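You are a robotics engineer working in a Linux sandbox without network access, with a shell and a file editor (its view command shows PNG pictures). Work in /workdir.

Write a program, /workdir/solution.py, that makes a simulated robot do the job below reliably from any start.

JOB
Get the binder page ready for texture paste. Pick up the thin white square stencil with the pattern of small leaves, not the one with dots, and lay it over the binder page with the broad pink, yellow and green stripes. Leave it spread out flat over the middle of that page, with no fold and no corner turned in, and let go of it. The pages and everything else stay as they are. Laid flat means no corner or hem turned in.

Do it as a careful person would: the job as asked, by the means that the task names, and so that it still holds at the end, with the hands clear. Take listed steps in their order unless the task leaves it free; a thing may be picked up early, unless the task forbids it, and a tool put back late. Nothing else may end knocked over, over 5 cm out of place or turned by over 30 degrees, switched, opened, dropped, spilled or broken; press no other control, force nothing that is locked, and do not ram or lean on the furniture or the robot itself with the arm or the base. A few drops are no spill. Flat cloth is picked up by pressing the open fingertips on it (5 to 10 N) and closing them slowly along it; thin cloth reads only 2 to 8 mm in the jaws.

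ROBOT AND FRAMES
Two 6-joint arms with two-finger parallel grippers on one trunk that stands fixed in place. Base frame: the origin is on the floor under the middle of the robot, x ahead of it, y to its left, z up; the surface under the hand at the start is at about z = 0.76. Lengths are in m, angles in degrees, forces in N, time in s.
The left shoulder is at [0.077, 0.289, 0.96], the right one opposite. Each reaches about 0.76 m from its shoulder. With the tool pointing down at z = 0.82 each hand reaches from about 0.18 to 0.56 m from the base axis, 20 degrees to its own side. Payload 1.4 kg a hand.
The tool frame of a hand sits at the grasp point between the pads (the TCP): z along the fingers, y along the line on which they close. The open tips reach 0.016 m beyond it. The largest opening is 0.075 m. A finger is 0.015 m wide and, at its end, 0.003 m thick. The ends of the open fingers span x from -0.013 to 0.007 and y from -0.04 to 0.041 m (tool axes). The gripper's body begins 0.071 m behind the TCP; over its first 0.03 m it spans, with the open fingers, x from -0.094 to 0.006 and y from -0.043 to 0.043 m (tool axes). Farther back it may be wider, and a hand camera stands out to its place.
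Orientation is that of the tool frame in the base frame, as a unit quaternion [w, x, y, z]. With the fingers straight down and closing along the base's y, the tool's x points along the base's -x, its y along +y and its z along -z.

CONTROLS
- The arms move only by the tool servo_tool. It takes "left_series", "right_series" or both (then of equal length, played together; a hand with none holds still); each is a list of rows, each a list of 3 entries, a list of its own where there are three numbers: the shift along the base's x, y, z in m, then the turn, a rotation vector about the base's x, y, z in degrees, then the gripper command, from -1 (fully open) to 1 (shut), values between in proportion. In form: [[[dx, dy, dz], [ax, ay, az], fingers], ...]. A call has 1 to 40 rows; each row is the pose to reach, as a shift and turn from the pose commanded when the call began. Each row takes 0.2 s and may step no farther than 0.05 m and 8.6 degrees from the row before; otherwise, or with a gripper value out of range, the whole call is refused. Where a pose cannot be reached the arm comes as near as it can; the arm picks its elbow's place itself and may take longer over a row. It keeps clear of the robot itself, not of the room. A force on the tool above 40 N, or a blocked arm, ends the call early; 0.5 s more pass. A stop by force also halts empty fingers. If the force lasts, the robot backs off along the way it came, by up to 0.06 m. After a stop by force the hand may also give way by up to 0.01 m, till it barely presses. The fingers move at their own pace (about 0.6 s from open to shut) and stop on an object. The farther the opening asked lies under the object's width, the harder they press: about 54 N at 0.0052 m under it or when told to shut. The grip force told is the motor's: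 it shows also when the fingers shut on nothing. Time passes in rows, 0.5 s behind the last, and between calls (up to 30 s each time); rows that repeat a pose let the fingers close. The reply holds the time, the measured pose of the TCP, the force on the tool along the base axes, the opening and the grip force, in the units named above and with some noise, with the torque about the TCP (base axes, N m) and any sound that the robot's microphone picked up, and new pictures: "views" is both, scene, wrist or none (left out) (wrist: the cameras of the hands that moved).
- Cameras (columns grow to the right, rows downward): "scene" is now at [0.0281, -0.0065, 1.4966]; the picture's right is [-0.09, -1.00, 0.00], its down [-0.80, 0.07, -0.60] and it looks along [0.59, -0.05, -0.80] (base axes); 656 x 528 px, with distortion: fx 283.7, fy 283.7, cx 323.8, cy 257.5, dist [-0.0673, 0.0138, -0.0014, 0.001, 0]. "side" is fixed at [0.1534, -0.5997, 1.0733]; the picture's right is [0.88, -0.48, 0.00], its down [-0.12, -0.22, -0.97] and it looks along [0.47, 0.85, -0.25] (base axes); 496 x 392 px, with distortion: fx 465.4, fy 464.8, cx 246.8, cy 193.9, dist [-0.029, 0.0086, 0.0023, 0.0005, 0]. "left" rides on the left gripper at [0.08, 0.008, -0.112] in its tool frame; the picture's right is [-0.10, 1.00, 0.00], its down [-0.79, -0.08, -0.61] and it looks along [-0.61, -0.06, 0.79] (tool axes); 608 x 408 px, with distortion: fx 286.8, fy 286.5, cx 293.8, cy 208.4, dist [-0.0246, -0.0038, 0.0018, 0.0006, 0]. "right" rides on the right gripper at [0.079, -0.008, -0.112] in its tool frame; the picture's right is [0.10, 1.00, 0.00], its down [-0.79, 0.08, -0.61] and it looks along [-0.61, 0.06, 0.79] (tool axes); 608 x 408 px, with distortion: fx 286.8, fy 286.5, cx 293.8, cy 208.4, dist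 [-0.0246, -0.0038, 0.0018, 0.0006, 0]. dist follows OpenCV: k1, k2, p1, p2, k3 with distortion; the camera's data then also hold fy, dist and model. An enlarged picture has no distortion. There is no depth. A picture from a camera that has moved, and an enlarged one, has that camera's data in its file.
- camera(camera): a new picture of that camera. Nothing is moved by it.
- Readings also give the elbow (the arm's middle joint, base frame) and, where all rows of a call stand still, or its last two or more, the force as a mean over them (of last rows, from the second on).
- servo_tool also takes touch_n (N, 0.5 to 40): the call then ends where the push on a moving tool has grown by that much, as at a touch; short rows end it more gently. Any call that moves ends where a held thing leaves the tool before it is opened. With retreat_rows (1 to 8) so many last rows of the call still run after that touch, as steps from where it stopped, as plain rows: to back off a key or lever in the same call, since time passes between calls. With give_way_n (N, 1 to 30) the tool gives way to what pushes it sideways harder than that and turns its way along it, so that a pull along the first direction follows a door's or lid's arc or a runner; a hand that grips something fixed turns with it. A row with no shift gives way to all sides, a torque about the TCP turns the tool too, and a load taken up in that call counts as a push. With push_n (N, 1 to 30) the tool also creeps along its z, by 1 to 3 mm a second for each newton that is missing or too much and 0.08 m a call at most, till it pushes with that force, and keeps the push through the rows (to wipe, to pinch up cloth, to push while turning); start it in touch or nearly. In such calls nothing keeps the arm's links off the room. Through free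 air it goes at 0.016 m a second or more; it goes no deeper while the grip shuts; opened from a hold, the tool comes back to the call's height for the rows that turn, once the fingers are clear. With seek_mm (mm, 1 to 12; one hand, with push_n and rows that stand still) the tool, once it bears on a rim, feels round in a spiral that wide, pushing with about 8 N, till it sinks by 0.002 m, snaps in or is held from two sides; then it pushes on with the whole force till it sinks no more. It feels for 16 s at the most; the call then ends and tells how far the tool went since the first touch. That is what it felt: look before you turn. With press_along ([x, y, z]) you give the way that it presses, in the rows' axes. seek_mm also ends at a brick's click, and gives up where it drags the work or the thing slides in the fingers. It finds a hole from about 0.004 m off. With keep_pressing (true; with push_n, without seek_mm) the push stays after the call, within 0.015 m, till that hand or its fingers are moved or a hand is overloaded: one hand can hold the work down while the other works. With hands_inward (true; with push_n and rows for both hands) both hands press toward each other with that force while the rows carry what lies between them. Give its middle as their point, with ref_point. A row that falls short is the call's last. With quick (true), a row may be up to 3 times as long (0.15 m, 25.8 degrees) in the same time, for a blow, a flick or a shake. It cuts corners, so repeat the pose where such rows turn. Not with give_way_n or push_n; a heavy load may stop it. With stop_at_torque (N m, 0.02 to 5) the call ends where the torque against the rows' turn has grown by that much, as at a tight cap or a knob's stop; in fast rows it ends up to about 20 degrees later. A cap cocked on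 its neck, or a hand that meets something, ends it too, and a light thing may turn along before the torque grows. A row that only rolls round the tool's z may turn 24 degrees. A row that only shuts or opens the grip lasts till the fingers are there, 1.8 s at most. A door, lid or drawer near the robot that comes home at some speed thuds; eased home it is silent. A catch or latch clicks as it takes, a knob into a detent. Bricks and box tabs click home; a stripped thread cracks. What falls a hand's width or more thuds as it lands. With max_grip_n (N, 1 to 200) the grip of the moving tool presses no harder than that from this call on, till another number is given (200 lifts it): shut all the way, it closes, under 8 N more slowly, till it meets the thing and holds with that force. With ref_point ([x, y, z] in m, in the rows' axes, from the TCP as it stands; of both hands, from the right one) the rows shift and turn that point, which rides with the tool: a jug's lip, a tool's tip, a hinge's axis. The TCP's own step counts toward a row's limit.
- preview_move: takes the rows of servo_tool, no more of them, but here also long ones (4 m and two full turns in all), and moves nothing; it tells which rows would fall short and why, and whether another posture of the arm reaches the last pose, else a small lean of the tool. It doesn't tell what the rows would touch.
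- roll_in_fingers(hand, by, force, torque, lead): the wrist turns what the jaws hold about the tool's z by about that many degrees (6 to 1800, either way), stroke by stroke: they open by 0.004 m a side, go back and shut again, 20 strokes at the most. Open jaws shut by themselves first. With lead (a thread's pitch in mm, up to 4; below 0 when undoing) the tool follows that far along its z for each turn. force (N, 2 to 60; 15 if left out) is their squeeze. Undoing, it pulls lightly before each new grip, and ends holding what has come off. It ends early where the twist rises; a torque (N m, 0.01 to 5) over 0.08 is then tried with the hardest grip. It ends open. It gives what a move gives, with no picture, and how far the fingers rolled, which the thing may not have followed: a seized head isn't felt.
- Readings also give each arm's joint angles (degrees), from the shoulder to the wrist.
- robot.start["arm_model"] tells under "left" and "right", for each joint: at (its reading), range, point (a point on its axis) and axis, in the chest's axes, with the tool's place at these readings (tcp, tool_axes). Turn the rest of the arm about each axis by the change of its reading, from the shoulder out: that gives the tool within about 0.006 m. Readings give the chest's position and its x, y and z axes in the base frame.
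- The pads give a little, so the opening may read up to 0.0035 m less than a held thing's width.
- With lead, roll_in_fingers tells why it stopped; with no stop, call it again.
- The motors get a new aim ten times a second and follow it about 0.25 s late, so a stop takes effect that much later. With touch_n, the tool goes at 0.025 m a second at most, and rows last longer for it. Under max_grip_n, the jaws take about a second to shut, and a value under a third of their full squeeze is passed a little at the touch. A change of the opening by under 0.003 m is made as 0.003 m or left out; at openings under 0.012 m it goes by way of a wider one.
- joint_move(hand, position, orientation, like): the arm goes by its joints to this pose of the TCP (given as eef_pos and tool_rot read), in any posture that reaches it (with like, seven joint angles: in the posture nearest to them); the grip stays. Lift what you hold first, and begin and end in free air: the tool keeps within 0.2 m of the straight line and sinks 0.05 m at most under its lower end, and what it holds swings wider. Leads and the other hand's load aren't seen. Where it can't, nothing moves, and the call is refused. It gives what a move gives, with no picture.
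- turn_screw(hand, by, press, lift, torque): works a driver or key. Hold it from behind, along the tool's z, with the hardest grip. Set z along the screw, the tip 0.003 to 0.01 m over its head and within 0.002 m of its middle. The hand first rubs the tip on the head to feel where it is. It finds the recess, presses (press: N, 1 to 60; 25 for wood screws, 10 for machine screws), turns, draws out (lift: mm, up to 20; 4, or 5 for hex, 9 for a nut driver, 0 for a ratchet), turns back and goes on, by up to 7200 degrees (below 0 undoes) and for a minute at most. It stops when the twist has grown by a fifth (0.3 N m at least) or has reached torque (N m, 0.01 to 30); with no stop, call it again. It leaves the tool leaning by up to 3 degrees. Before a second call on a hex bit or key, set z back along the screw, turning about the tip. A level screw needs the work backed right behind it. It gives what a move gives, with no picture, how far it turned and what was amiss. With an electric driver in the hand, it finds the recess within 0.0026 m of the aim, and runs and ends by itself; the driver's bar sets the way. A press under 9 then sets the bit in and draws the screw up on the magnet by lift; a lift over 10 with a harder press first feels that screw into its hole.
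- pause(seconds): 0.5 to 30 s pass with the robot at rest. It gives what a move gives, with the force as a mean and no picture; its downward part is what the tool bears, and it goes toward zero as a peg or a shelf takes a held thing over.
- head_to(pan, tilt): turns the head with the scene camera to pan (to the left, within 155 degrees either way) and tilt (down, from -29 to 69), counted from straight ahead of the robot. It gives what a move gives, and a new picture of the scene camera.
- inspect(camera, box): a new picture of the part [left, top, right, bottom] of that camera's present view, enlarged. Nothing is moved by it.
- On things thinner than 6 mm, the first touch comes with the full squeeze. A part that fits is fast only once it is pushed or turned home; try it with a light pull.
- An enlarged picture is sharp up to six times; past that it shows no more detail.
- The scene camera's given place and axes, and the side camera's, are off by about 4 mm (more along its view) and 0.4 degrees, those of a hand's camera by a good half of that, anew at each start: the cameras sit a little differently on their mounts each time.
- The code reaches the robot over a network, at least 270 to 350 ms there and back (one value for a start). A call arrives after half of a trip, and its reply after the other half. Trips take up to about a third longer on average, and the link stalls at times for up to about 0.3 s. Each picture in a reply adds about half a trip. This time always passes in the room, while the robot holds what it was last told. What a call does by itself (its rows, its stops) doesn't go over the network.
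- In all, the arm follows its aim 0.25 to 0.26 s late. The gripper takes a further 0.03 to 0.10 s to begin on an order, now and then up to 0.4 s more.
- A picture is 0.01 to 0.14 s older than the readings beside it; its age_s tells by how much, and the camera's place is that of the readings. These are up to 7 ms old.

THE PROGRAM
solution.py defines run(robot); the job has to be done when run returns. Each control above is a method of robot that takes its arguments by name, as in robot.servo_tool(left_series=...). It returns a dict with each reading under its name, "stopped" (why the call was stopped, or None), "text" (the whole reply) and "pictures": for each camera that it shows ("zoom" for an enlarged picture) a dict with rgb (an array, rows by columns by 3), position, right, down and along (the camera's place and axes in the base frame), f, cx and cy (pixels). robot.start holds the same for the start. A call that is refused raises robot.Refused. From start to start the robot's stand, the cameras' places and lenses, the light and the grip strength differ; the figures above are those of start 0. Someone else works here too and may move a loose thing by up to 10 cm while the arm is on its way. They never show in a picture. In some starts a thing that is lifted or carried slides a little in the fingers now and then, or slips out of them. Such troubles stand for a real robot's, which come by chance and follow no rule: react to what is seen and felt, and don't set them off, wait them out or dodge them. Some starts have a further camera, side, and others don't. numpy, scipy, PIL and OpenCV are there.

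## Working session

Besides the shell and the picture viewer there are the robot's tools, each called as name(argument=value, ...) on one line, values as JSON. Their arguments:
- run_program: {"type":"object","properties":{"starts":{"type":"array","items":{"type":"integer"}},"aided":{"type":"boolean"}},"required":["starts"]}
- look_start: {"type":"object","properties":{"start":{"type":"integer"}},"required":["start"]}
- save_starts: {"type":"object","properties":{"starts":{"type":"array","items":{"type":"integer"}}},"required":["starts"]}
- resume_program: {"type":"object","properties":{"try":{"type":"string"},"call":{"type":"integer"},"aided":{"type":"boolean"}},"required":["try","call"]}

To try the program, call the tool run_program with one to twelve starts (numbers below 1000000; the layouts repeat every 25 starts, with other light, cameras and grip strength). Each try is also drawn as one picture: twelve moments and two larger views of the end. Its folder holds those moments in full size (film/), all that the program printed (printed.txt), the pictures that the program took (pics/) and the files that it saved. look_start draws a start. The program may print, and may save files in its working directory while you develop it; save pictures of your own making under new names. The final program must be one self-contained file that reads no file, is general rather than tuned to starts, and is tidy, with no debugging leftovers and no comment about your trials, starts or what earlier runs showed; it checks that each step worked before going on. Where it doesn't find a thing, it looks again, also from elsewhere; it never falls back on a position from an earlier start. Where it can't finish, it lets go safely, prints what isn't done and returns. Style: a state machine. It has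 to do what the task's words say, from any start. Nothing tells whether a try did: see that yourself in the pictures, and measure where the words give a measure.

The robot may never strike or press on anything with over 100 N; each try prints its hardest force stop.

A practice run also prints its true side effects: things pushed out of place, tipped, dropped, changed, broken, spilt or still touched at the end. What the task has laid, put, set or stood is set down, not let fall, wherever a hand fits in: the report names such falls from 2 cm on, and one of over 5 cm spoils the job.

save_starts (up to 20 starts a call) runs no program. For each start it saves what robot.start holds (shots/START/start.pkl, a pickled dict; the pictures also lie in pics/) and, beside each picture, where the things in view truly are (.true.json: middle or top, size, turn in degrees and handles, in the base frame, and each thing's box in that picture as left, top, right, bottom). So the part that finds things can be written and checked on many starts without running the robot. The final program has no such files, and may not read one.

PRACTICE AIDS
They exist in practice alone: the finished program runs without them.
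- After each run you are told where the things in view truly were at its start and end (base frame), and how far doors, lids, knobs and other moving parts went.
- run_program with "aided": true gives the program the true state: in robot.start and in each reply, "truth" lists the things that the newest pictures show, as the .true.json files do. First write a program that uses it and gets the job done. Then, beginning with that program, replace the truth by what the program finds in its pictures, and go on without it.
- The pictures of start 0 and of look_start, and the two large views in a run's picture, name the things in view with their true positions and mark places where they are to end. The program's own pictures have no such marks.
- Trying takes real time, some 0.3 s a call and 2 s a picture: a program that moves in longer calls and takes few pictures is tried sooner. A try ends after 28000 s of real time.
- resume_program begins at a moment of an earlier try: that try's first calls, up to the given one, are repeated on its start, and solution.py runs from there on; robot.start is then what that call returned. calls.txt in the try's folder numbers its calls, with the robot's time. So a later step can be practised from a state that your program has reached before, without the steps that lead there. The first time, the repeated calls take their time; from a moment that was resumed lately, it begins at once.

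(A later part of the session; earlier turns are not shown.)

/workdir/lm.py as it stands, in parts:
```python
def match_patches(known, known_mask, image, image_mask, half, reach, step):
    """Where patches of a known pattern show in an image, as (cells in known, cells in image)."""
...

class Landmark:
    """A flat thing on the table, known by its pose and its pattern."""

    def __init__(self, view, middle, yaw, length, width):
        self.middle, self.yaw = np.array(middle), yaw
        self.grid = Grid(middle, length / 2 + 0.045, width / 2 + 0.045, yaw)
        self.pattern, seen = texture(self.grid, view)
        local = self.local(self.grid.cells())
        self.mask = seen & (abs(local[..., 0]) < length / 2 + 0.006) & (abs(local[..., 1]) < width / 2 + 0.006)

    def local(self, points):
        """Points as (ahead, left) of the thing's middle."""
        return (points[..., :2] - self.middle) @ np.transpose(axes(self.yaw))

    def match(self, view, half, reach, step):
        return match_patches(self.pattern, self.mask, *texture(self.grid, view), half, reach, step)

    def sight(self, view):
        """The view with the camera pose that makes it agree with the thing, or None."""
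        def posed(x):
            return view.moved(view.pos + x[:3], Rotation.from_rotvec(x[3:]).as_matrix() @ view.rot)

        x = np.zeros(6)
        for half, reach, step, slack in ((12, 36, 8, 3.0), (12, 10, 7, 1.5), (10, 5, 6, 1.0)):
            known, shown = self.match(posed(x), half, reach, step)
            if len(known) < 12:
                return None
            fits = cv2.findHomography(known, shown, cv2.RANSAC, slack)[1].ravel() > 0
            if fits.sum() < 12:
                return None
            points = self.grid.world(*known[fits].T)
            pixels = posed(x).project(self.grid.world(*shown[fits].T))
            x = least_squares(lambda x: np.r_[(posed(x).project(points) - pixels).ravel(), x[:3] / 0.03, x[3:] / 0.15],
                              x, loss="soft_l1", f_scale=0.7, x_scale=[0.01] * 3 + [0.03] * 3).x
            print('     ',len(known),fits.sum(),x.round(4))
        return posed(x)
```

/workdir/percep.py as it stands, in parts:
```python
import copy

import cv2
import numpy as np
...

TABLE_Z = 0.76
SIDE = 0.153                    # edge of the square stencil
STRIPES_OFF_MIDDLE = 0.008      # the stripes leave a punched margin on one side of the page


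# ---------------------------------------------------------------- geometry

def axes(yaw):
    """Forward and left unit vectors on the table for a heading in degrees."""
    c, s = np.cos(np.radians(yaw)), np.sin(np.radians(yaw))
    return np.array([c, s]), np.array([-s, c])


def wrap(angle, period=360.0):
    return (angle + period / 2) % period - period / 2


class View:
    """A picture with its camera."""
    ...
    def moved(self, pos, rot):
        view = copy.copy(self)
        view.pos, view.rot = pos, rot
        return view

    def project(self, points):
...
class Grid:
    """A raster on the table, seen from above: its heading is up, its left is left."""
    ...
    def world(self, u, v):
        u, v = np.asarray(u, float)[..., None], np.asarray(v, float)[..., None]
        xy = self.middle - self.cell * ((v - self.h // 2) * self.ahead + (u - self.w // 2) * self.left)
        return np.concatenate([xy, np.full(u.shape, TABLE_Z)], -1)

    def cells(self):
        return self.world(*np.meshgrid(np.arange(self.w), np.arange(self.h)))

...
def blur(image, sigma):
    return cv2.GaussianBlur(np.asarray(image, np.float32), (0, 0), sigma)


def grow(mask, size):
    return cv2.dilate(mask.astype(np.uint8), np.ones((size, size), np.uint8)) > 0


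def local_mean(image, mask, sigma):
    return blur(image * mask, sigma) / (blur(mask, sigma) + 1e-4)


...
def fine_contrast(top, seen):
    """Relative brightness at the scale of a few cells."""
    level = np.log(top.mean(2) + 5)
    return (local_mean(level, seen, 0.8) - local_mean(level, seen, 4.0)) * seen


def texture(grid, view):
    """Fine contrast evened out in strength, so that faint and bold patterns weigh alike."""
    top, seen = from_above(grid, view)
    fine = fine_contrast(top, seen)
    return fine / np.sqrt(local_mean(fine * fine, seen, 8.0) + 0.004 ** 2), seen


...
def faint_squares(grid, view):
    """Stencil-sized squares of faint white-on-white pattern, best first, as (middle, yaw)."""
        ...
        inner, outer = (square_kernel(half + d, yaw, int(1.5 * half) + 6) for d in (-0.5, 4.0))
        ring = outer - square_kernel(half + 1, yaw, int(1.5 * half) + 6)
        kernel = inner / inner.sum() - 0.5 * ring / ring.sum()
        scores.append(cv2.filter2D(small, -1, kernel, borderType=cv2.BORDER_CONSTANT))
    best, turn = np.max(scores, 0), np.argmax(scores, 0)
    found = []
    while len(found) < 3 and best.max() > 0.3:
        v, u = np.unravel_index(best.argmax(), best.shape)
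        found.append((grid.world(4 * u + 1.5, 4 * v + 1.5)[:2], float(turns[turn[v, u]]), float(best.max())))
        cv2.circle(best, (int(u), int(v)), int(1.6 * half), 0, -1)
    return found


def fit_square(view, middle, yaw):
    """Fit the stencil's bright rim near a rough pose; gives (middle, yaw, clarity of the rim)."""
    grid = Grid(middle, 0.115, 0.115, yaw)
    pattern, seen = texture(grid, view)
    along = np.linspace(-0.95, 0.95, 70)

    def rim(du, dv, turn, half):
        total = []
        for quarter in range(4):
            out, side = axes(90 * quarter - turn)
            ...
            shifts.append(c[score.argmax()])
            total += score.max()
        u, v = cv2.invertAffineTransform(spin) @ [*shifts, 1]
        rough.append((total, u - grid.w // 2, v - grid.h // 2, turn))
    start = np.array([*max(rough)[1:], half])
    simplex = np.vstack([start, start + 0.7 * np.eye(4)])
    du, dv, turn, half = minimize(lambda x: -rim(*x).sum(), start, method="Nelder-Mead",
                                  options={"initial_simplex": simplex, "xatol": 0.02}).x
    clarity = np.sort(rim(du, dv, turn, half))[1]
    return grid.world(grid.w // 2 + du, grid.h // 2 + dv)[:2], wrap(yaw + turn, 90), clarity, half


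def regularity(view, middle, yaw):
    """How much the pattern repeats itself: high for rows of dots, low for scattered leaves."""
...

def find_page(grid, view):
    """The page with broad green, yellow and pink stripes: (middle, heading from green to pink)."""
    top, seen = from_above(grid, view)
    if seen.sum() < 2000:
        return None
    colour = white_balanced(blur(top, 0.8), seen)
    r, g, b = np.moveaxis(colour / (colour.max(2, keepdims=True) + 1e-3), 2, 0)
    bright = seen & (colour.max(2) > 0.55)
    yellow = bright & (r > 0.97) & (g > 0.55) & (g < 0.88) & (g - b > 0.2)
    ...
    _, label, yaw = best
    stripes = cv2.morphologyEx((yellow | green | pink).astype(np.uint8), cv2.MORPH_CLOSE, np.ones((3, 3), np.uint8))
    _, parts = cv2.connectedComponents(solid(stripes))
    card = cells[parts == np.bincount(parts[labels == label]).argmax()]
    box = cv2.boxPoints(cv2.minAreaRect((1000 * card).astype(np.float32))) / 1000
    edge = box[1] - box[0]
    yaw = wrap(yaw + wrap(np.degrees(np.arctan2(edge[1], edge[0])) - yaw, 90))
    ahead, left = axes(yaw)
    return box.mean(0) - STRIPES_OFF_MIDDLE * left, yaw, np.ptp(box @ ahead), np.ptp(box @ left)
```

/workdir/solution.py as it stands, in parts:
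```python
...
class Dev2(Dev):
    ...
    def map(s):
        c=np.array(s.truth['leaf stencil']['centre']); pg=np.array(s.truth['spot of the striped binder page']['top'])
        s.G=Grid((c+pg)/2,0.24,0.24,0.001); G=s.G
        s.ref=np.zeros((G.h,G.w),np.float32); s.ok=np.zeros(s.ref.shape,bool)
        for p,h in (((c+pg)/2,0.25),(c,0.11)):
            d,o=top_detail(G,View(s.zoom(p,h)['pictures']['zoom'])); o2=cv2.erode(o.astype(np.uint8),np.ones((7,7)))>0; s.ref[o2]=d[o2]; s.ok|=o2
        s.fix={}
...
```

View /workdir/v/a.png

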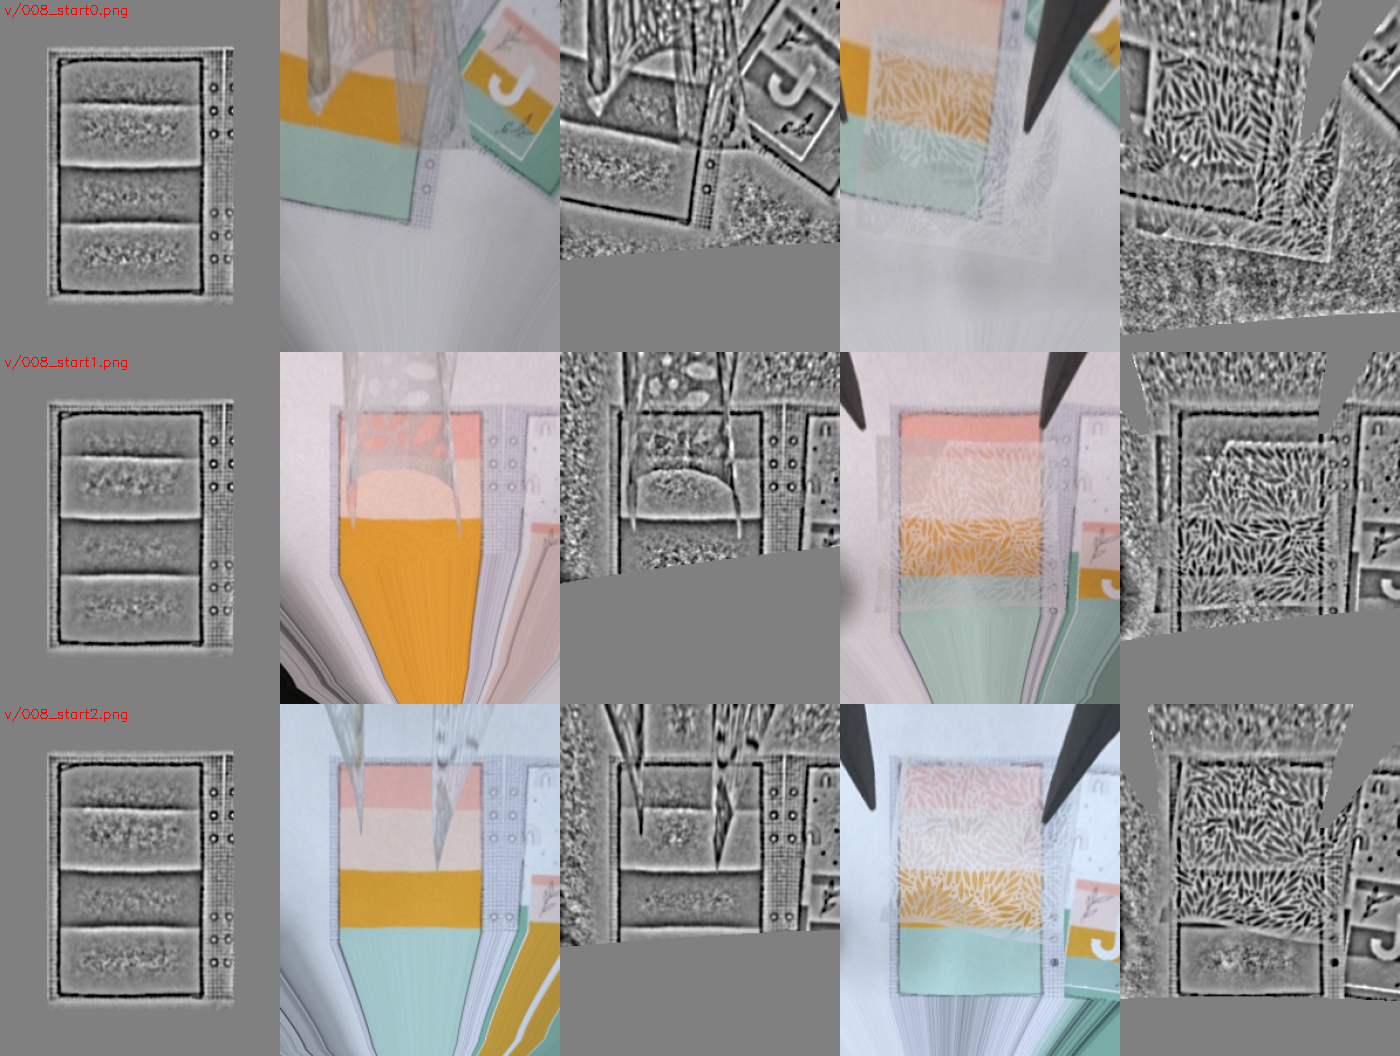

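```bash
cd /workdir && python3 - <<'E'
src=open('percep.py').read()
head='''"""Lay the leaf stencil flat over the middle of the striped binder page.

The head camera finds both things. The hand camera, matched against their patterns, tells where
the hand truly is. The stencil creases if it is pinched shut, so the fingertips only push it up
into a round arch, carry it by that arch, and let it spring flat on the page.
"""
'''
src=src.replace('''TABLE_Z = 0.76
SIDE = 0.153                    # edge of the square stencil
STRIPES_OFF_MIDDLE = 0.008      # the stripes leave a punched margin on one side of the page
''','''TABLE_Z = 0.76
SIDE = 0.153                        # edge of the square stencil
PAGE = (0.21, 0.148)                # length and width of a binder page
STRIPES_OFF_MIDDLE = 0.0047         # the stripes leave a punched margin on one side

SHOULDER = np.array([0.06, -0.30])  # about which the right arm swings
FINGERTIPS = np.array([-0.003, 0.0, 0.016])
OPEN = 0.075

INSET = 0.045                       # from the stencil's near edge to the fingertips
ARCH_RISE = (0.0, 0.003, 0.009, 0.018, 0.030, 0.038)
ARCH_GAP = (0.055, 0.052, 0.046, 0.040, 0.034, 0.031)
CARRY_HEIGHT = 0.135                # of the fingertips above the table
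LAY_HEIGHT = 0.040                  # at which the hanging edges reach the page

CENTRED = 0.018
FLAT = 0.015
''')
src=src.replace(", float(best.max())))","))").replace('''    return box.mean(0) - STRIPES_OFF_MIDDLE * left, yaw, np.ptp(box @ ahead), np.ptp(box @ left)''','''    whole = abs(np.ptp(box @ ahead) - 0.2) < 0.02 and abs(np.ptp(box @ left) - 0.123) < 0.015
    return (box.mean(0) - STRIPES_OFF_MIDDLE * left, yaw) if whole else None''')
src=src.replace('''    clarity = np.sort(rim(du, dv, turn, half))[1]
    return grid.world(grid.w // 2 + du, grid.h // 2 + dv)[:2], wrap(yaw + turn, 90), clarity, half''','''    if np.sort(rim(du, dv, turn, half))[1] < 0.45 or abs(2 * half * grid.cell - SIDE) > 0.008:
        return None
    return grid.world(grid.w // 2 + du, grid.h // 2 + dv)[:2], wrap(yaw + turn, 90)''')
src=src.replace("gives (middle, yaw, clarity of the rim).","gives (middle, yaw) or None.")
lm=open('lm.py').read()
lm=lm[:lm.index('class Landmark')]
rest='''class Landmark:
    """A flat thing on the table, known by its pose and its pattern."""

    def __init__(self, view, middle, yaw, length, width):
        self.grid = Grid(middle, length / 2 + 0.045, width / 2 + 0.045, yaw)
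        self.pattern, seen = texture(self.grid, view)
        spread = abs(self.local(self.grid.cells()))
        self.mask = seen & (spread[..., 0] < length / 2 + 0.005) & (spread[..., 1] < width / 2 + 0.005)

    @property
    def middle(self):
        return self.grid.middle

    @property
    def yaw(self):
        return self.grid.yaw

    def local(self, points):
        """Points as (ahead, left) of the thing's middle."""
        return (points[..., :2] - self.middle) @ np.transpose(axes(self.yaw))

    def placed(self, middle, yaw):
        other = copy.copy(self)
        other.grid = Grid(middle, self.grid.h // 2 * self.grid.cell, self.grid.w // 2 * self.grid.cell, yaw)
        return other

    def mirrored(self):
        other = copy.copy(self)
        other.pattern, other.mask = self.pattern[:, ::-1].copy(), self.mask[:, ::-1].copy()
        return other

    def match(self, view, half, reach, step):
        """Points of the thing, and the points of the table at which the view shows them."""
        known, shown = match_patches(self.pattern, self.mask, *texture(self.grid, view), half, reach, step)
        return self.grid.world(*known.T), self.grid.world(*shown.T)

    def sight(self, view, least):
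        """The view with the camera pose that makes it agree with the thing, or None."""
        def posed(x):
            return view.moved(view.pos + x[:3], Rotation.from_rotvec(x[3:]).as_matrix() @ view.rot)

        def misfit(x):
            return np.r_[(posed(x).project(known[fits]) - pixels).ravel(), x[:3] / 0.03, x[3:] / 0.15]

        x = np.zeros(6)
        for half, reach, step, slack in ((12, 36, 7, 3.0), (12, 10, 7, 1.5), (10, 5, 6, 1.0)):
            known, shown = self.match(posed(x), half, reach, step)
            if len(known) < 12:
                return None
            fits = cv2.findHomography(1000 * known[:, :2], 1000 * shown[:, :2], cv2.RANSAC, slack)[1].ravel() > 0
            if fits.sum() < 10:
                return None
            pixels = posed(x).project(shown[fits])
            x = least_squares(misfit, x, loss="soft_l1", f_scale=0.7, x_scale=[0.01] * 3 + [0.03] * 3).x
        self.last = fits.sum()
        return posed(x) if fits.sum() >= least and np.linalg.norm(x[3:]) < np.radians(10) else None

    def search(self, view, middle):
        """The thing at the place and turn near a point where the view is most like it."""
        grid = Grid(middle, 0.32, 0.36)
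        area = cv2.pyrDown(texture(grid, view)[0])
        pattern = cv2.pyrDown(self.pattern * self.mask)
        centre = (self.grid.w // 2 / 2, self.grid.h // 2 / 2)
        size = int(np.hypot(*np.ptp(np.argwhere(self.mask), axis=0)) / 4)
        best = (-np.inf,)
        for yaw in np.arange(-180, 180, 2.5):
            spin = cv2.getRotationMatrix2D(centre, yaw, 1.0)
            spin[:, 2] += size - np.array(centre)
            turned = cv2.warpAffine(pattern, spin, (2 * size + 1, 2 * size + 1))
            likeness = cv2.filter2D(area, -1, turned, borderType=cv2.BORDER_CONSTANT)
            _, score, _, (u, v) = cv2.minMaxLoc(likeness)
            best = max(best, (score, u, v, yaw))
        return self.placed(grid.world(2 * best[1], 2 * best[2])[:2], best[3])

    def settle(self, view, least):
        """The thing with its pose refined in a close view, or None if it isn't there."""
        thing = self
        for reach in (14, 6):
            known, shown = thing.match(view, 12, reach, 6)
            if len(known) < least:
                return None
            motion, fits = cv2.estimateAffinePartial2D(1000 * known[:, :2], 1000 * shown[:, :2],
                                                       ransacReprojThreshold=2.5)
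            if motion is None or fits.sum() < least or abs(np.hypot(*motion[:, 0]) - 1) > 0.06:
                return None
            thing = thing.placed(motion @ [*1000 * thing.middle, 1] / 1000,
                                 thing.yaw + np.degrees(np.arctan2(motion[1, 0], motion[0, 0])))
        thing.last = fits.sum()
        return thing

    def bulge(self, view):
        """How far the thing stands up from the table, judged by parallax; inf if a corner is missing."""
        known, shown = self.match(view, 12, 14, 6)
        near = np.linalg.norm(known[:, None] - known, axis=2) < 0.0135
        agree = np.linalg.norm((shown - known)[:, None] - (shown - known), axis=2) < 0.0025
        good = (near & agree).sum(1) >= 5
        known, shown = known[good], shown[good]
        for signs in ((1, 1), (1, -1), (-1, 1), (-1, -1)):
            if not np.any(self.local(known) @ signs > 0.085):
                return np.inf
        away = known[:, :2] - view.pos[:2]
        height = np.sum((shown - known)[:, :2] * away, 1) / np.sum(away * away, 1) * (view.pos[2] - TABLE_Z)
        return np.ptp(np.percentile(height, [5, 98]))


def rides_along(before, after, tips):
    """Whether a pattern between the fingers keeps its place in two pictures from different hand poses."""
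    u, v = np.round(after.project(tips)).astype(int)
    strips = []
    for view in (before, after):
        rgb = view.rgb.astype(np.float32)
        grey = blur(rgb.mean(2), 1.0)
        clear = ~grow(grey < 0.42 * np.percentile(grey, 80), 11)
        fine = fine_contrast(rgb, clear)
        strips.append((fine / np.sqrt(local_mean(fine * fine, clear, 8.0) + 0.004 ** 2)).astype(np.float32))
    likeness = cv2.matchTemplate(strips[0][v - 40:v + 110, u - 36:u + 36], strips[1][v - 25:v + 95, u - 30:u + 30],
                                 cv2.TM_CCOEFF_NORMED)
    return likeness.max()


# ---------------------------------------------------------------- the robot

class Blocked(Exception):
    """A move through what should be free air was stopped."""


def attitude(yaw, tilt):
    """Tool axes with the fingers down, leaning forward by tilt, and level with each other."""
    return Rotation.from_euler("ZYX", [yaw, -tilt, -0.4], degrees=True).as_matrix() @ np.diag([-1.0, 1.0, -1.0])


def tilt_to_reach(point):
    """The farther out the fingertips go, the more the fingers have to lean."""
    return float(np.clip((np.linalg.norm(point[:2] - SHOULDER) - 0.46) / 0.004, 0, 38))


def above(point, height):
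    return np.array([point[0], point[1], TABLE_Z + height])


class Hand:
    """One arm, steered by its fingertips, with the readings corrected by what its camera has seen."""

    def __init__(self, robot, side):
        self.robot, self.side, self.opening = robot, side, OPEN
        self.forget()
        self.take(robot.start)

    def forget(self):
        self.offset, self.skew = np.zeros(3), np.eye(3)

    def take(self, reply):
        w, x, y, z = reply[self.side + "_tool_rot"]
        self.read_rot = Rotation.from_quat([x, y, z, w]).as_matrix()
        self.read_tips = np.array(reply[self.side + "_eef_pos"]) + self.read_rot @ FINGERTIPS
        self.push = reply[self.side + "_ft_force"][2]

    @property
    def rot(self):
        return self.skew @ self.read_rot

    @property
    def tips(self):
        return self.read_tips + self.offset

    @property
    def height(self):
        return self.tips[2] - TABLE_Z

    @property
    def yaw(self):
        return np.degrees(np.arctan2(-self.rot[0, 1], self.rot[1, 1]))

    def move(self, shift=(0, 0, 0), turn=(0, 0, 0), opening=None, step=0.03, rows=1, **options):
        """Shift and turn the tool in even rows; tells whether a touch ended the move."""
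        shift, turn = np.array(shift, float), np.array(turn, float)
        start, self.opening = self.opening, opening or self.opening
        rows = min(40, int(np.ceil(max(rows, np.linalg.norm(shift) / step, np.linalg.norm(turn) / (200 * step)))))
        series = [[(part * shift).tolist(), (part * turn).tolist(),
                   float(1 - 2 * (start + part * (self.opening - start)) / OPEN)]
                  for part in np.linspace(0, 1, rows + 1)[1:]]
        reply = self.robot.servo_tool(**{self.side + "_series": series}, **options)
        self.take(reply)
        return reply["stopped"]

    def go(self, tips, rot=None, step=0.03):
        rot = self.rot if rot is None else rot
        shift = tips - self.tips - (rot - self.rot) @ FINGERTIPS
        stopped = self.move(shift, Rotation.from_matrix(rot @ self.rot.T).as_rotvec(degrees=True), step=step)
        if stopped:
            raise Blocked(stopped)

    def look(self):
        """A picture of the hand's camera, with the corrected camera pose."""
        view = View(self.robot.camera(camera=self.side)["pictures"][self.side])
        return view.moved(self.tips + self.skew @ (view.pos - self.read_tips), self.skew @ view.rot)

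    def sight(self, thing, least):
        """Correct the readings against a thing on the table; tells whether the thing was seen."""
        self.view = self.look()
        true = thing.sight(self.view, least)
        if true is None:
            return False
        turn = true.rot @ self.view.rot.T
        self.offset = true.pos + turn @ (self.tips - self.view.pos) - self.read_tips
        self.skew, self.view = turn @ self.skew, true
        return True


class Head:
    """The scene camera."""

    def __init__(self, robot):
        self.robot, self.view = robot, None

    def turn(self, pan, tilt):
        self.view = View(self.robot.head_to(pan=pan, tilt=tilt)["pictures"]["scene"])

    def zoom(self, point, half):
        """An enlarged picture of the table for about half metres around a point."""
        target = above(point, 0)
        height, width = self.view.rgb.shape[:2]
        reach = half * self.view.lens[0, 0] / ((target - self.view.pos) @ self.view.rot[:, 2])
        size = np.minimum([reach * width / height, reach], [width / 2 - 1, height / 2 - 1])
        centre = np.clip(self.view.project(target), size, np.array([width, height]) - size)
        box = [int(edge) for edge in (*(centre - size), *(centre + size))]
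        return View(self.robot.inspect(camera="scene", box=box)["pictures"]["zoom"])


# ---------------------------------------------------------------- the job

class Job:
    """Each state is a method that does one step, checks it and returns the next state."""

    # Head pan and tilt, and how far out the hands wait, for each new look at the table.
    LOOKS = ((-10, 55, 0.44), (-25, 48, 0.54), (12, 60, 0.50))
    TILES = ((0.50, -0.12), (0.50, 0.30), (0.50, -0.52), (0.80, -0.25), (0.80, 0.20))

    def __init__(self, robot):
        self.hand, self.idle, self.head = Hand(robot, "right"), Hand(robot, "left"), Head(robot)
        self.page = self.stencil = None
        self.holding = False
        self.grip = None            # the stencil's middle and heading, from the fingertips and the hand's heading
        self.visits = Counter()
        self.undone = "the stencil is not on the page"

    def run(self):
        state = self.survey
        while state:
            self.visits[state.__name__] += 1
            print(state.__name__)
            try:
                state = state() if self.visits[state.__name__] <= 12 else self.give_up()
            except (Blocked, self.hand.robot.Refused) as reason:
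                print("stopped:", reason)
                state = self.back_off if state != self.give_up else None

    # ------------------------------------------------------------ finding things

    def clear_hands(self, out):
        for hand, side in ((self.hand, -1), (self.idle, 1)):
            if hand.height < CARRY_HEIGHT - 0.02:
                hand.go(above(hand.tips, CARRY_HEIGHT), step=0.015)
            hand.forget()
            rest = above([0.30, side * out], 0.22)
            if np.linalg.norm(hand.tips - rest) > 0.03:
                hand.go(rest, attitude(0, 0), step=0.02 if self.holding else 0.035)

    def find_again(self, thing, least):
        """A known thing: where it was, else anywhere near."""
        return (thing.settle(self.head.zoom(thing.middle, 0.13), least)
                or self.seek(thing, self.head.zoom(thing.middle, 0.25), thing.middle, least))

    def seek(self, thing, view, middle, least):
        guess = thing.search(view, middle)
        return guess.settle(self.head.zoom(guess.middle, 0.13), least)

    def find_page(self):
        page = self.page and self.find_again(self.page, 30)
        if page:
            return page
        rough = striped_page(Grid([0.6, 0], 0.4, 0.7, cell=0.002), self.head.view)
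        if rough:
            view = self.head.zoom(rough[0], 0.14)
            pose = striped_page(Grid(rough[0], 0.16, 0.16), view)
            return pose and Landmark(view, *pose, *PAGE)
        return None

    def find_stencil(self):
        if self.stencil:
            stencil = self.find_again(self.stencil.placed(self.expected, self.stencil.yaw), 80)
            if stencil:
                return stencil
        for tile in self.TILES:
            wide = self.head.zoom(tile, 0.25)
            if self.stencil:
                stencil = self.seek(self.stencil, wide, tile, 80) or self.seek(self.stencil.mirrored(), wide, tile, 80)
                if stencil:
                    return stencil
            for rough in faint_squares(Grid(tile, 0.35, 0.42), wide):
                view = self.head.zoom(rough[0], 0.11)
                pose = fit_square(view, *rough)
                if pose and regularity(view, *pose) < 0.5:
                    return Landmark(view, *pose, SIDE, SIDE)
        return None

    # ------------------------------------------------------------ states

    def survey(self):
        """With the hands out of the way, see where the page and the stencil are."""
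        for pan, tilt, out in self.LOOKS:
            self.clear_hands(out)
            self.head.turn(pan, tilt)
            page = self.find_page()
            stencil = page and self.find_stencil()
            if page and (stencil or self.holding):
                break
        else:
            self.undone = "the leaf stencil was not found" if page else "the striped page was not found"
            return self.give_up
        self.page = page
        if not stencil:
            return self.carry
        self.stencil, self.expected, self.holding = stencil, stencil.middle, False
        return self.judge

    def judge(self):
        """Is the stencil flat over the middle of the page?"""
        off = np.linalg.norm(self.stencil.middle - self.page.middle)
        if off > CENTRED:
            self.undone = f"the stencil lies {1000 * off:.0f} mm from the middle of the page"
            return self.approach if self.visits["lay"] < 3 else self.give_up
        bulge = self.stencil.bulge(self.head.zoom(self.stencil.middle, 0.11))
        if bulge > FLAT:
            self.undone = "the stencil is over the middle of the page, but was not seen to lie flat"
            return self.give_up
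        print(f"done: the stencil lies {1000 * off:.0f} mm from the page's middle, flat within {1000 * bulge:.0f} mm")
        return None

    def approach(self):
        """Bring the open, level fingertips over the near half of the stencil."""
        yaw = wrap(self.stencil.yaw, 90)
        spot = self.stencil.middle - (SIDE / 2 - INSET) * axes(yaw)[0]
        rot = attitude(yaw, tilt_to_reach(spot))
        self.hand.move(opening=OPEN, rows=3)
        for height in (0.085, 0.05, 0.03, 0.017):
            self.hand.go(above(spot, height), rot, step=0.035)
            if not self.hand.sight(self.stencil, 60):
                return self.survey
        return self.pinch

    def pinch(self):
        """Press the fingertips on the stencil and close them till it arches up between them."""
        hand = self.hand
        hand.move([0, 0, -0.045], step=0.004, touch_n=4)
        hand.move(rows=8, push_n=min(8 + self.visits["pinch"], 12), press_along=[0, 0, -1])
        if not hand.sight(self.stencil, 40) or abs(self.stencil.local(hand.tips)).max() > SIDE / 2:
            return self.let_go
        ahead, left = axes(hand.yaw)
        reach = self.stencil.middle - hand.tips[:2]
        self.grip = np.array([reach @ ahead, reach @ left]), wrap(self.stencil.yaw - hand.yaw, 90)
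        hand.move(opening=ARCH_GAP[0], rows=5)
        known, shown = self.stencil.match(hand.look(), 8, 22, 4)
        across, beside = (known - hand.tips)[:, :2] @ left, abs((known - hand.tips)[:, :2] @ ahead + 0.01) < 0.035
        drawn = [(shown - known)[beside & (side * across > OPEN / 2), :2] @ left for side in (-1, 1)]
        self.drawn = drawn
        if min(map(len, drawn)) < 3 or np.median(drawn[0]) - np.median(drawn[1]) < 0.013:
            return self.let_go
        return self.lift

    def let_go(self):
        """Open on the table and try again."""
        self.hand.move(opening=OPEN, rows=4)
        self.hand.move([0, 0, 0.06], step=0.01)
        return self.survey

    def lift(self):
        """Rise, narrowing the arch only as fast as the sides are free to hang down."""
        hand = self.hand
        floor = hand.height
        hand.move([0, 0, 0.0018 * max(hand.push - 3, 0)], rows=4)
        self.holding = True
        for _ in range(16):
            rise = hand.height - floor
            gap = np.interp(rise, ARCH_RISE, ARCH_GAP)
            hand.move([0, 0, 0.005], opening=gap if hand.opening - gap > 0.0029 or rise > ARCH_RISE[-1] else None, rows=2)
            if rise > ARCH_RISE[-1]:
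                break
        hand.go(above(hand.tips, CARRY_HEIGHT), step=0.01)
        return self.survey if hand.sight(self.stencil, 60) else self.carry

    def laying_pose(self):
        """Where the fingertips go, and the tool's axes there, to have the stencil square on the page."""
        reach, turn = self.grip
        yaw = wrap(self.page.yaw, 90) - turn
        spot = self.page.middle - reach @ np.array(axes(yaw))
        return spot, attitude(yaw, tilt_to_reach(spot))

    def carry(self):
        """Come to the page from its near side, high enough for the stencil to hang clear."""
        hand = self.hand
        spot, rot = self.laying_pose()
        hand.go(above(spot - [0.14, 0], CARRY_HEIGHT), rot, step=0.018)
        seen = hand.sight(self.page, 25)
        before = hand.view
        self.expected = hand.tips[:2]
        if not seen:
            return self.survey
        hand.go(above(spot, CARRY_HEIGHT), rot, step=0.015)
        seen = hand.sight(self.page, 25)
        self.held = rides_along(before, hand.view, hand.tips)
        self.expected = self.page.middle
        return self.lay if seen and self.held > 0.3 else self.survey

    def lay(self):
        """Lower the stencil till its edges meet the page, and open while going on down."""
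        hand = self.hand
        spot, rot = self.laying_pose()
        for height in (0.10, 0.07):
            hand.go(above(spot, height), rot, step=0.008)
            hand.sight(self.page, 25)
        hand.go(above(spot, LAY_HEIGHT), rot, step=0.005)
        hand.move([0, 0, -0.018], opening=OPEN, rows=6)
        self.holding = False
        hand.move(rows=2)
        hand.move([-0.02, 0, 0.09], step=0.01)
        return self.survey

    def back_off(self):
        self.hand.move([0, 0, 0.05], step=0.01)
        return self.survey

    def give_up(self):
        """Put down whatever is held, take the hands away and say what is not done."""
        print("not done:", self.undone)
        if self.holding:
            self.hand.go(above(self.pickup, CARRY_HEIGHT), attitude(0, 0), step=0.018)
            self.hand.go(above(self.pickup, LAY_HEIGHT), step=0.006)
            self.hand.move([0, 0, -0.018], opening=OPEN, rows=6)
            self.holding = False
        self.clear_hands(self.LOOKS[0][2])


def run(robot):
    Job(robot).run()
'''
src=src.replace("def find_page(grid, view):","def striped_page(grid, view):").replace("import copy\n","import copy\nfrom collections import Counter\n")
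rest=rest.replace("        self.holding = True\n        for _ in","        self.holding, self.pickup = True, hand.tips\n        for _ in")
open('main.py','w').write(head+src+lm+rest)
E
cat > dbg.py <<'E'


# ======== debug wrapper
import pickle, traceback
np.set_printoptions(precision=1,suppress=True,linewidth=200)
def _ypr(R):
    a=Rotation.from_matrix(R@np.diag([-1.,1,-1])).as_euler('ZYX',degrees=True); return np.array([a[0],-a[1],a[2]])
class Spy:
    def __init__(s,r):
        s.r=r; s.start=r.start; s.Refused=r.Refused; s.f=open('log.txt','w'); s.n=0; s.log=[]; s.job=None; s.prev=None; s.pages={}
    def p(s,*a): print(*a,file=s.f); s.f.flush()
    def __getattr__(s,name):
        def call(**k):
            r=getattr(s.r,name)(**k); s.n+=1
            s.log.append((name,k,r)); J=s.job
            if 'right_series' in k:
                J.hand.take(r); row=k['right_series'][-1]
                s.p(s.n,'mv',1000*np.array(row[0]),'-> tips',1000*(J.hand.tips-[0,0,.76]),_ypr(J.hand.rot),'F',r['right_ft_force'],'w %.1f'%(1000*r['right_gripper_width']),r['right_grip_force'],(r['stopped'] or '')[:110])
            for t in r.get('truth') or []:
                if t['name'].endswith('binder page') and 'centre' in t: s.pages[t['name'][:3]]=(np.round(1000*np.array(t['centre'][:2])).astype(int).tolist(),t.get('yaw'))
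            for t in r.get('truth') or []:
                if t['name']=='leaf stencil':
                    oc=np.array(t['own_corners']); e=(oc[2]+oc[3]-oc[0]-oc[1])/2
                    l='      ST %s yaw %.0f pitch %.0f near %.0f far %.0f cz %s top %.0f open %.2f %s'%(np.round(1000*(np.array(t['centre'])-[0,0,.76])).astype(int).tolist(),np.degrees(np.arctan2(e[1],e[0])),np.degrees(np.arctan2(e[2],np.hypot(e[0],e[1]))),1000*np.linalg.norm(oc[0]-oc[1]),1000*np.linalg.norm(oc[2]-oc[3]),np.round(1000*oc[:,2]-760).astype(int).tolist(),1000*t['top_z']-760,t['lies_open'],s.pages.get('str'))
                    if l!=s.prev: s.p(l)
                    s.prev=l
            return r
        return call
def run(robot):
    S=Spy(robot); globals()['print']=lambda *a,**k: (__import__('builtins').print(*a,**k) if k else S.p('##',*a))
    tune(robot)
    J=Job(S); S.job=J
    old=Hand.sight
    def sight(self,thing,least):
        thing.last=0; ok=old(self,thing,least)
        S.p(S.n,'   sight',ok,thing.last,1000*(self.tips-[0,0,.76]),_ypr(self.rot),'off',1000*self.offset); return ok
    Hand.sight=sight
    def wrapstate(name):
        f=getattr(Job,name)
        def g(self):
            r=f(self)
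            if name=='survey' and self.page and self.stencil: S.p('   >> page',1000*self.page.middle,'%.1f'%self.page.yaw,getattr(self.page,'last',0),'stencil',1000*self.stencil.middle,'%.1f'%self.stencil.yaw,getattr(self.stencil,'last',0))
            if name=='pinch' and hasattr(self,'drawn'): S.p('   >> grip',1000*self.grip[0],'%.1f'%self.grip[1],'drawn',[(len(d),round(1000*float(np.median(d)),1) if len(d) else None) for d in self.drawn])
            if name=='carry': S.p('   >> held',getattr(self,'held',None))
            return r
        g.__name__=name; setattr(Job,name,g)
    for n in ('survey','pinch','carry'): wrapstate(n)
    try: J.run()
    except Exception: S.p(traceback.format_exc())
    S.p('END',S.prev,S.pages)
    pickle.dump(S.log,open('log.pkl','wb'))
E
cat > tune.py <<'E'
def tune(robot): pass
E
cat > mk.sh <<'E'
#!/bin/bash
cat main.py dbg.py tune.py > solution.py
E
./mk.sh; python3 -c "import solution"; python3 -m pyflakes main.py 2>&1 | head
```

```text
python3.13: No module named pyflakes
```

run_program(starts=[0], aided=true)

```text
start 0: the program ran to its end; ended at 593 s after 375 calls; force stops 0; side effects: none; picture: runs/010_start0/film.png
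truly, at the start (base frame, m): leaf stencil middle [0.38, -0.15, 0.76], its own corners [[0.3, -0.077, 0.76], [0.307, -0.23, 0.76], [0.46, -0.223, 0.76], [0.453, -0.07, 0.76]], 100% lying open; spot of the striped binder page top [0.602, 0.016, 0.76], turned -90.0 degrees; jar lid middle [0.535, 0.173, 0.809], turned -78.0 degrees; texture paste jar middle [0.535, 0.173, 0.786], turned -78.0 degrees; heart print wing cutout middle [0.45, 0.281, 0.761], its own corners [[0.435, 0.302, 0.76], [0.426, 0.27, 0.761], [0.463, 0.247, 0.765], [0.477, 0.307, 0.76]], 100% lying open; tall verse card middle [0.32, -0.35, 0.76], its own corners [[0.263, -0.332, 0.76], [0.288, -0.4, 0.76], [0.377, -0.368, 0.76], [0.352, -0.3, 0.76]], 100% lying open; small lace butterfly middle [0.465, 0.29, 0.762], its own corners [[0.441, 0.31, 0.761], [0.441, 0.27, 0.762], [0.486, 0.261, 0.763], [0.491, 0.314, 0.761]], 100% lying open; seven-leaf sprig cutout middle [0.459, 0.308, 0.762], its own corners [[0.432, 0.326, 0.763], [0.441, 0.299, 0.762], [0.477, 0.291, 0.762], [0.486, 0.313, 0.762]], 100% lying open; long rose cutout middle [0.484, 0.298, 0.761], its own corners [[0.443, 0.326, 0.761], [0.471, 0.281, 0.761], [0.53, 0.276, 0.761], [0.466, 0.331, 0.761]], 100% lying open; thin-veined lace butterfly middle [0.493, 0.302, 0.762], its own corners [[0.473, 0.322, 0.763], [0.473, 0.286, 0.763], [0.513, 0.273, 0.762], [0.504, 0.335, 0.762]], 100% lying open; spotted lace butterfly middle [0.496, 0.302, 0.763], its own corners [[0.474, 0.322, 0.763], [0.474, 0.282, 0.763], [0.515, 0.264, 0.763], [0.515, 0.34, 0.763]], 100% lying open; narrow heart print cutout middle [0.502, 0.3, 0.76], its own corners [[0.478, 0.321, 0.76], [0.491, 0.273, 0.76], [0.504, 0.273, 0.76], [0.54, 0.312, 0.76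]], 100% lying open; word strip middle [0.557, 0.251, 0.762], its own corners [[0.51, 0.274, 0.761], [0.601, 0.221, 0.76], [0.605, 0.228, 0.76], [0.514, 0.281, 0.761]], 100% lying open; paste spatula middle [0.541, -0.322, 0.769], turned 6.0 degrees; long-winged lace butterfly middle [0.514, 0.313, 0.761], its own corners [[0.491, 0.33, 0.761], [0.496, 0.29, 0.762], [0.538, 0.29, 0.761], [0.529, 0.343, 0.762]], 100% lying open; rainbow binder page middle [0.605, -0.129, 0.761], its own corners [[0.5, -0.056, 0.761], [0.5, -0.202, 0.761], [0.71, -0.202, 0.761], [0.71, -0.057, 0.761]], 100% lying open
truly, at the end (base frame, m): leaf stencil middle [0.604, 0.015, 0.763], its own corners [[0.523, 0.085, 0.771], [0.534, -0.067, 0.768], [0.685, -0.055, 0.762], [0.674, 0.097, 0.761]], 100% lying open; spot of the striped binder page top [0.602, 0.016, 0.76], turned -90.0 degrees; tall verse card middle [0.32, -0.35, 0.76], its own corners [[0.263, -0.332, 0.76], [0.288, -0.4, 0.76], [0.377, -0.368, 0.76], [0.352, -0.3, 0.76]], 100% lying open; ink blending tool middle [0.47, -0.4, 0.797], turned -90.0 degrees; coral ink pad lid middle [0.462, -0.482, 0.773], turned -97.0 degrees; coral ink pad middle [0.462, -0.482, 0.767], turned -97.0 degrees; kraft card middle [0.5, 0.46, 0.761], its own corners [[0.452, 0.501, 0.761], [0.447, 0.426, 0.761], [0.548, 0.418, 0.761], [0.554, 0.494, 0.761]], 100% lying open; seven-leaf sprig cutout middle [0.459, 0.308, 0.762], its own corners [[0.432, 0.326, 0.763], [0.441, 0.299, 0.762], [0.477, 0.291, 0.762], [0.486, 0.313, 0.762]], 100% lying open; teal ink pad lid middle [0.457, -0.581, 0.773], turned -85.0 degrees; teal ink pad middle [0.457, -0.581, 0.767], turned -85.0 degrees; heart print wing cutout middle [0.45, 0.281, 0.761],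 its own corners [[0.435, 0.302, 0.76], [0.426, 0.27, 0.761], [0.463, 0.247, 0.765], [0.477, 0.307, 0.76]], 100% lying open; small lace butterfly middle [0.465, 0.29, 0.762], its own corners [[0.441, 0.31, 0.761], [0.441, 0.27, 0.762], [0.486, 0.261, 0.763], [0.491, 0.314, 0.761]], 100% lying open; long rose cutout middle [0.484, 0.298, 0.761], its own corners [[0.443, 0.326, 0.761], [0.471, 0.281, 0.761], [0.53, 0.276, 0.761], [0.466, 0.331, 0.761]], 100% lying open; thin-veined lace butterfly middle [0.493, 0.302, 0.762], its own corners [[0.473, 0.322, 0.763], [0.473, 0.286, 0.763], [0.513, 0.273, 0.762], [0.504, 0.335, 0.762]], 100% lying open; spotted lace butterfly middle [0.496, 0.302, 0.763], its own corners [[0.474, 0.322, 0.763], [0.474, 0.282, 0.763], [0.515, 0.264, 0.763], [0.515, 0.34, 0.763]], 100% lying open; long-winged lace butterfly middle [0.514, 0.313, 0.761], its own corners [[0.491, 0.33, 0.761], [0.496, 0.29, 0.762], [0.538, 0.29, 0.761], [0.529, 0.343, 0.762]], 100% lying open
```

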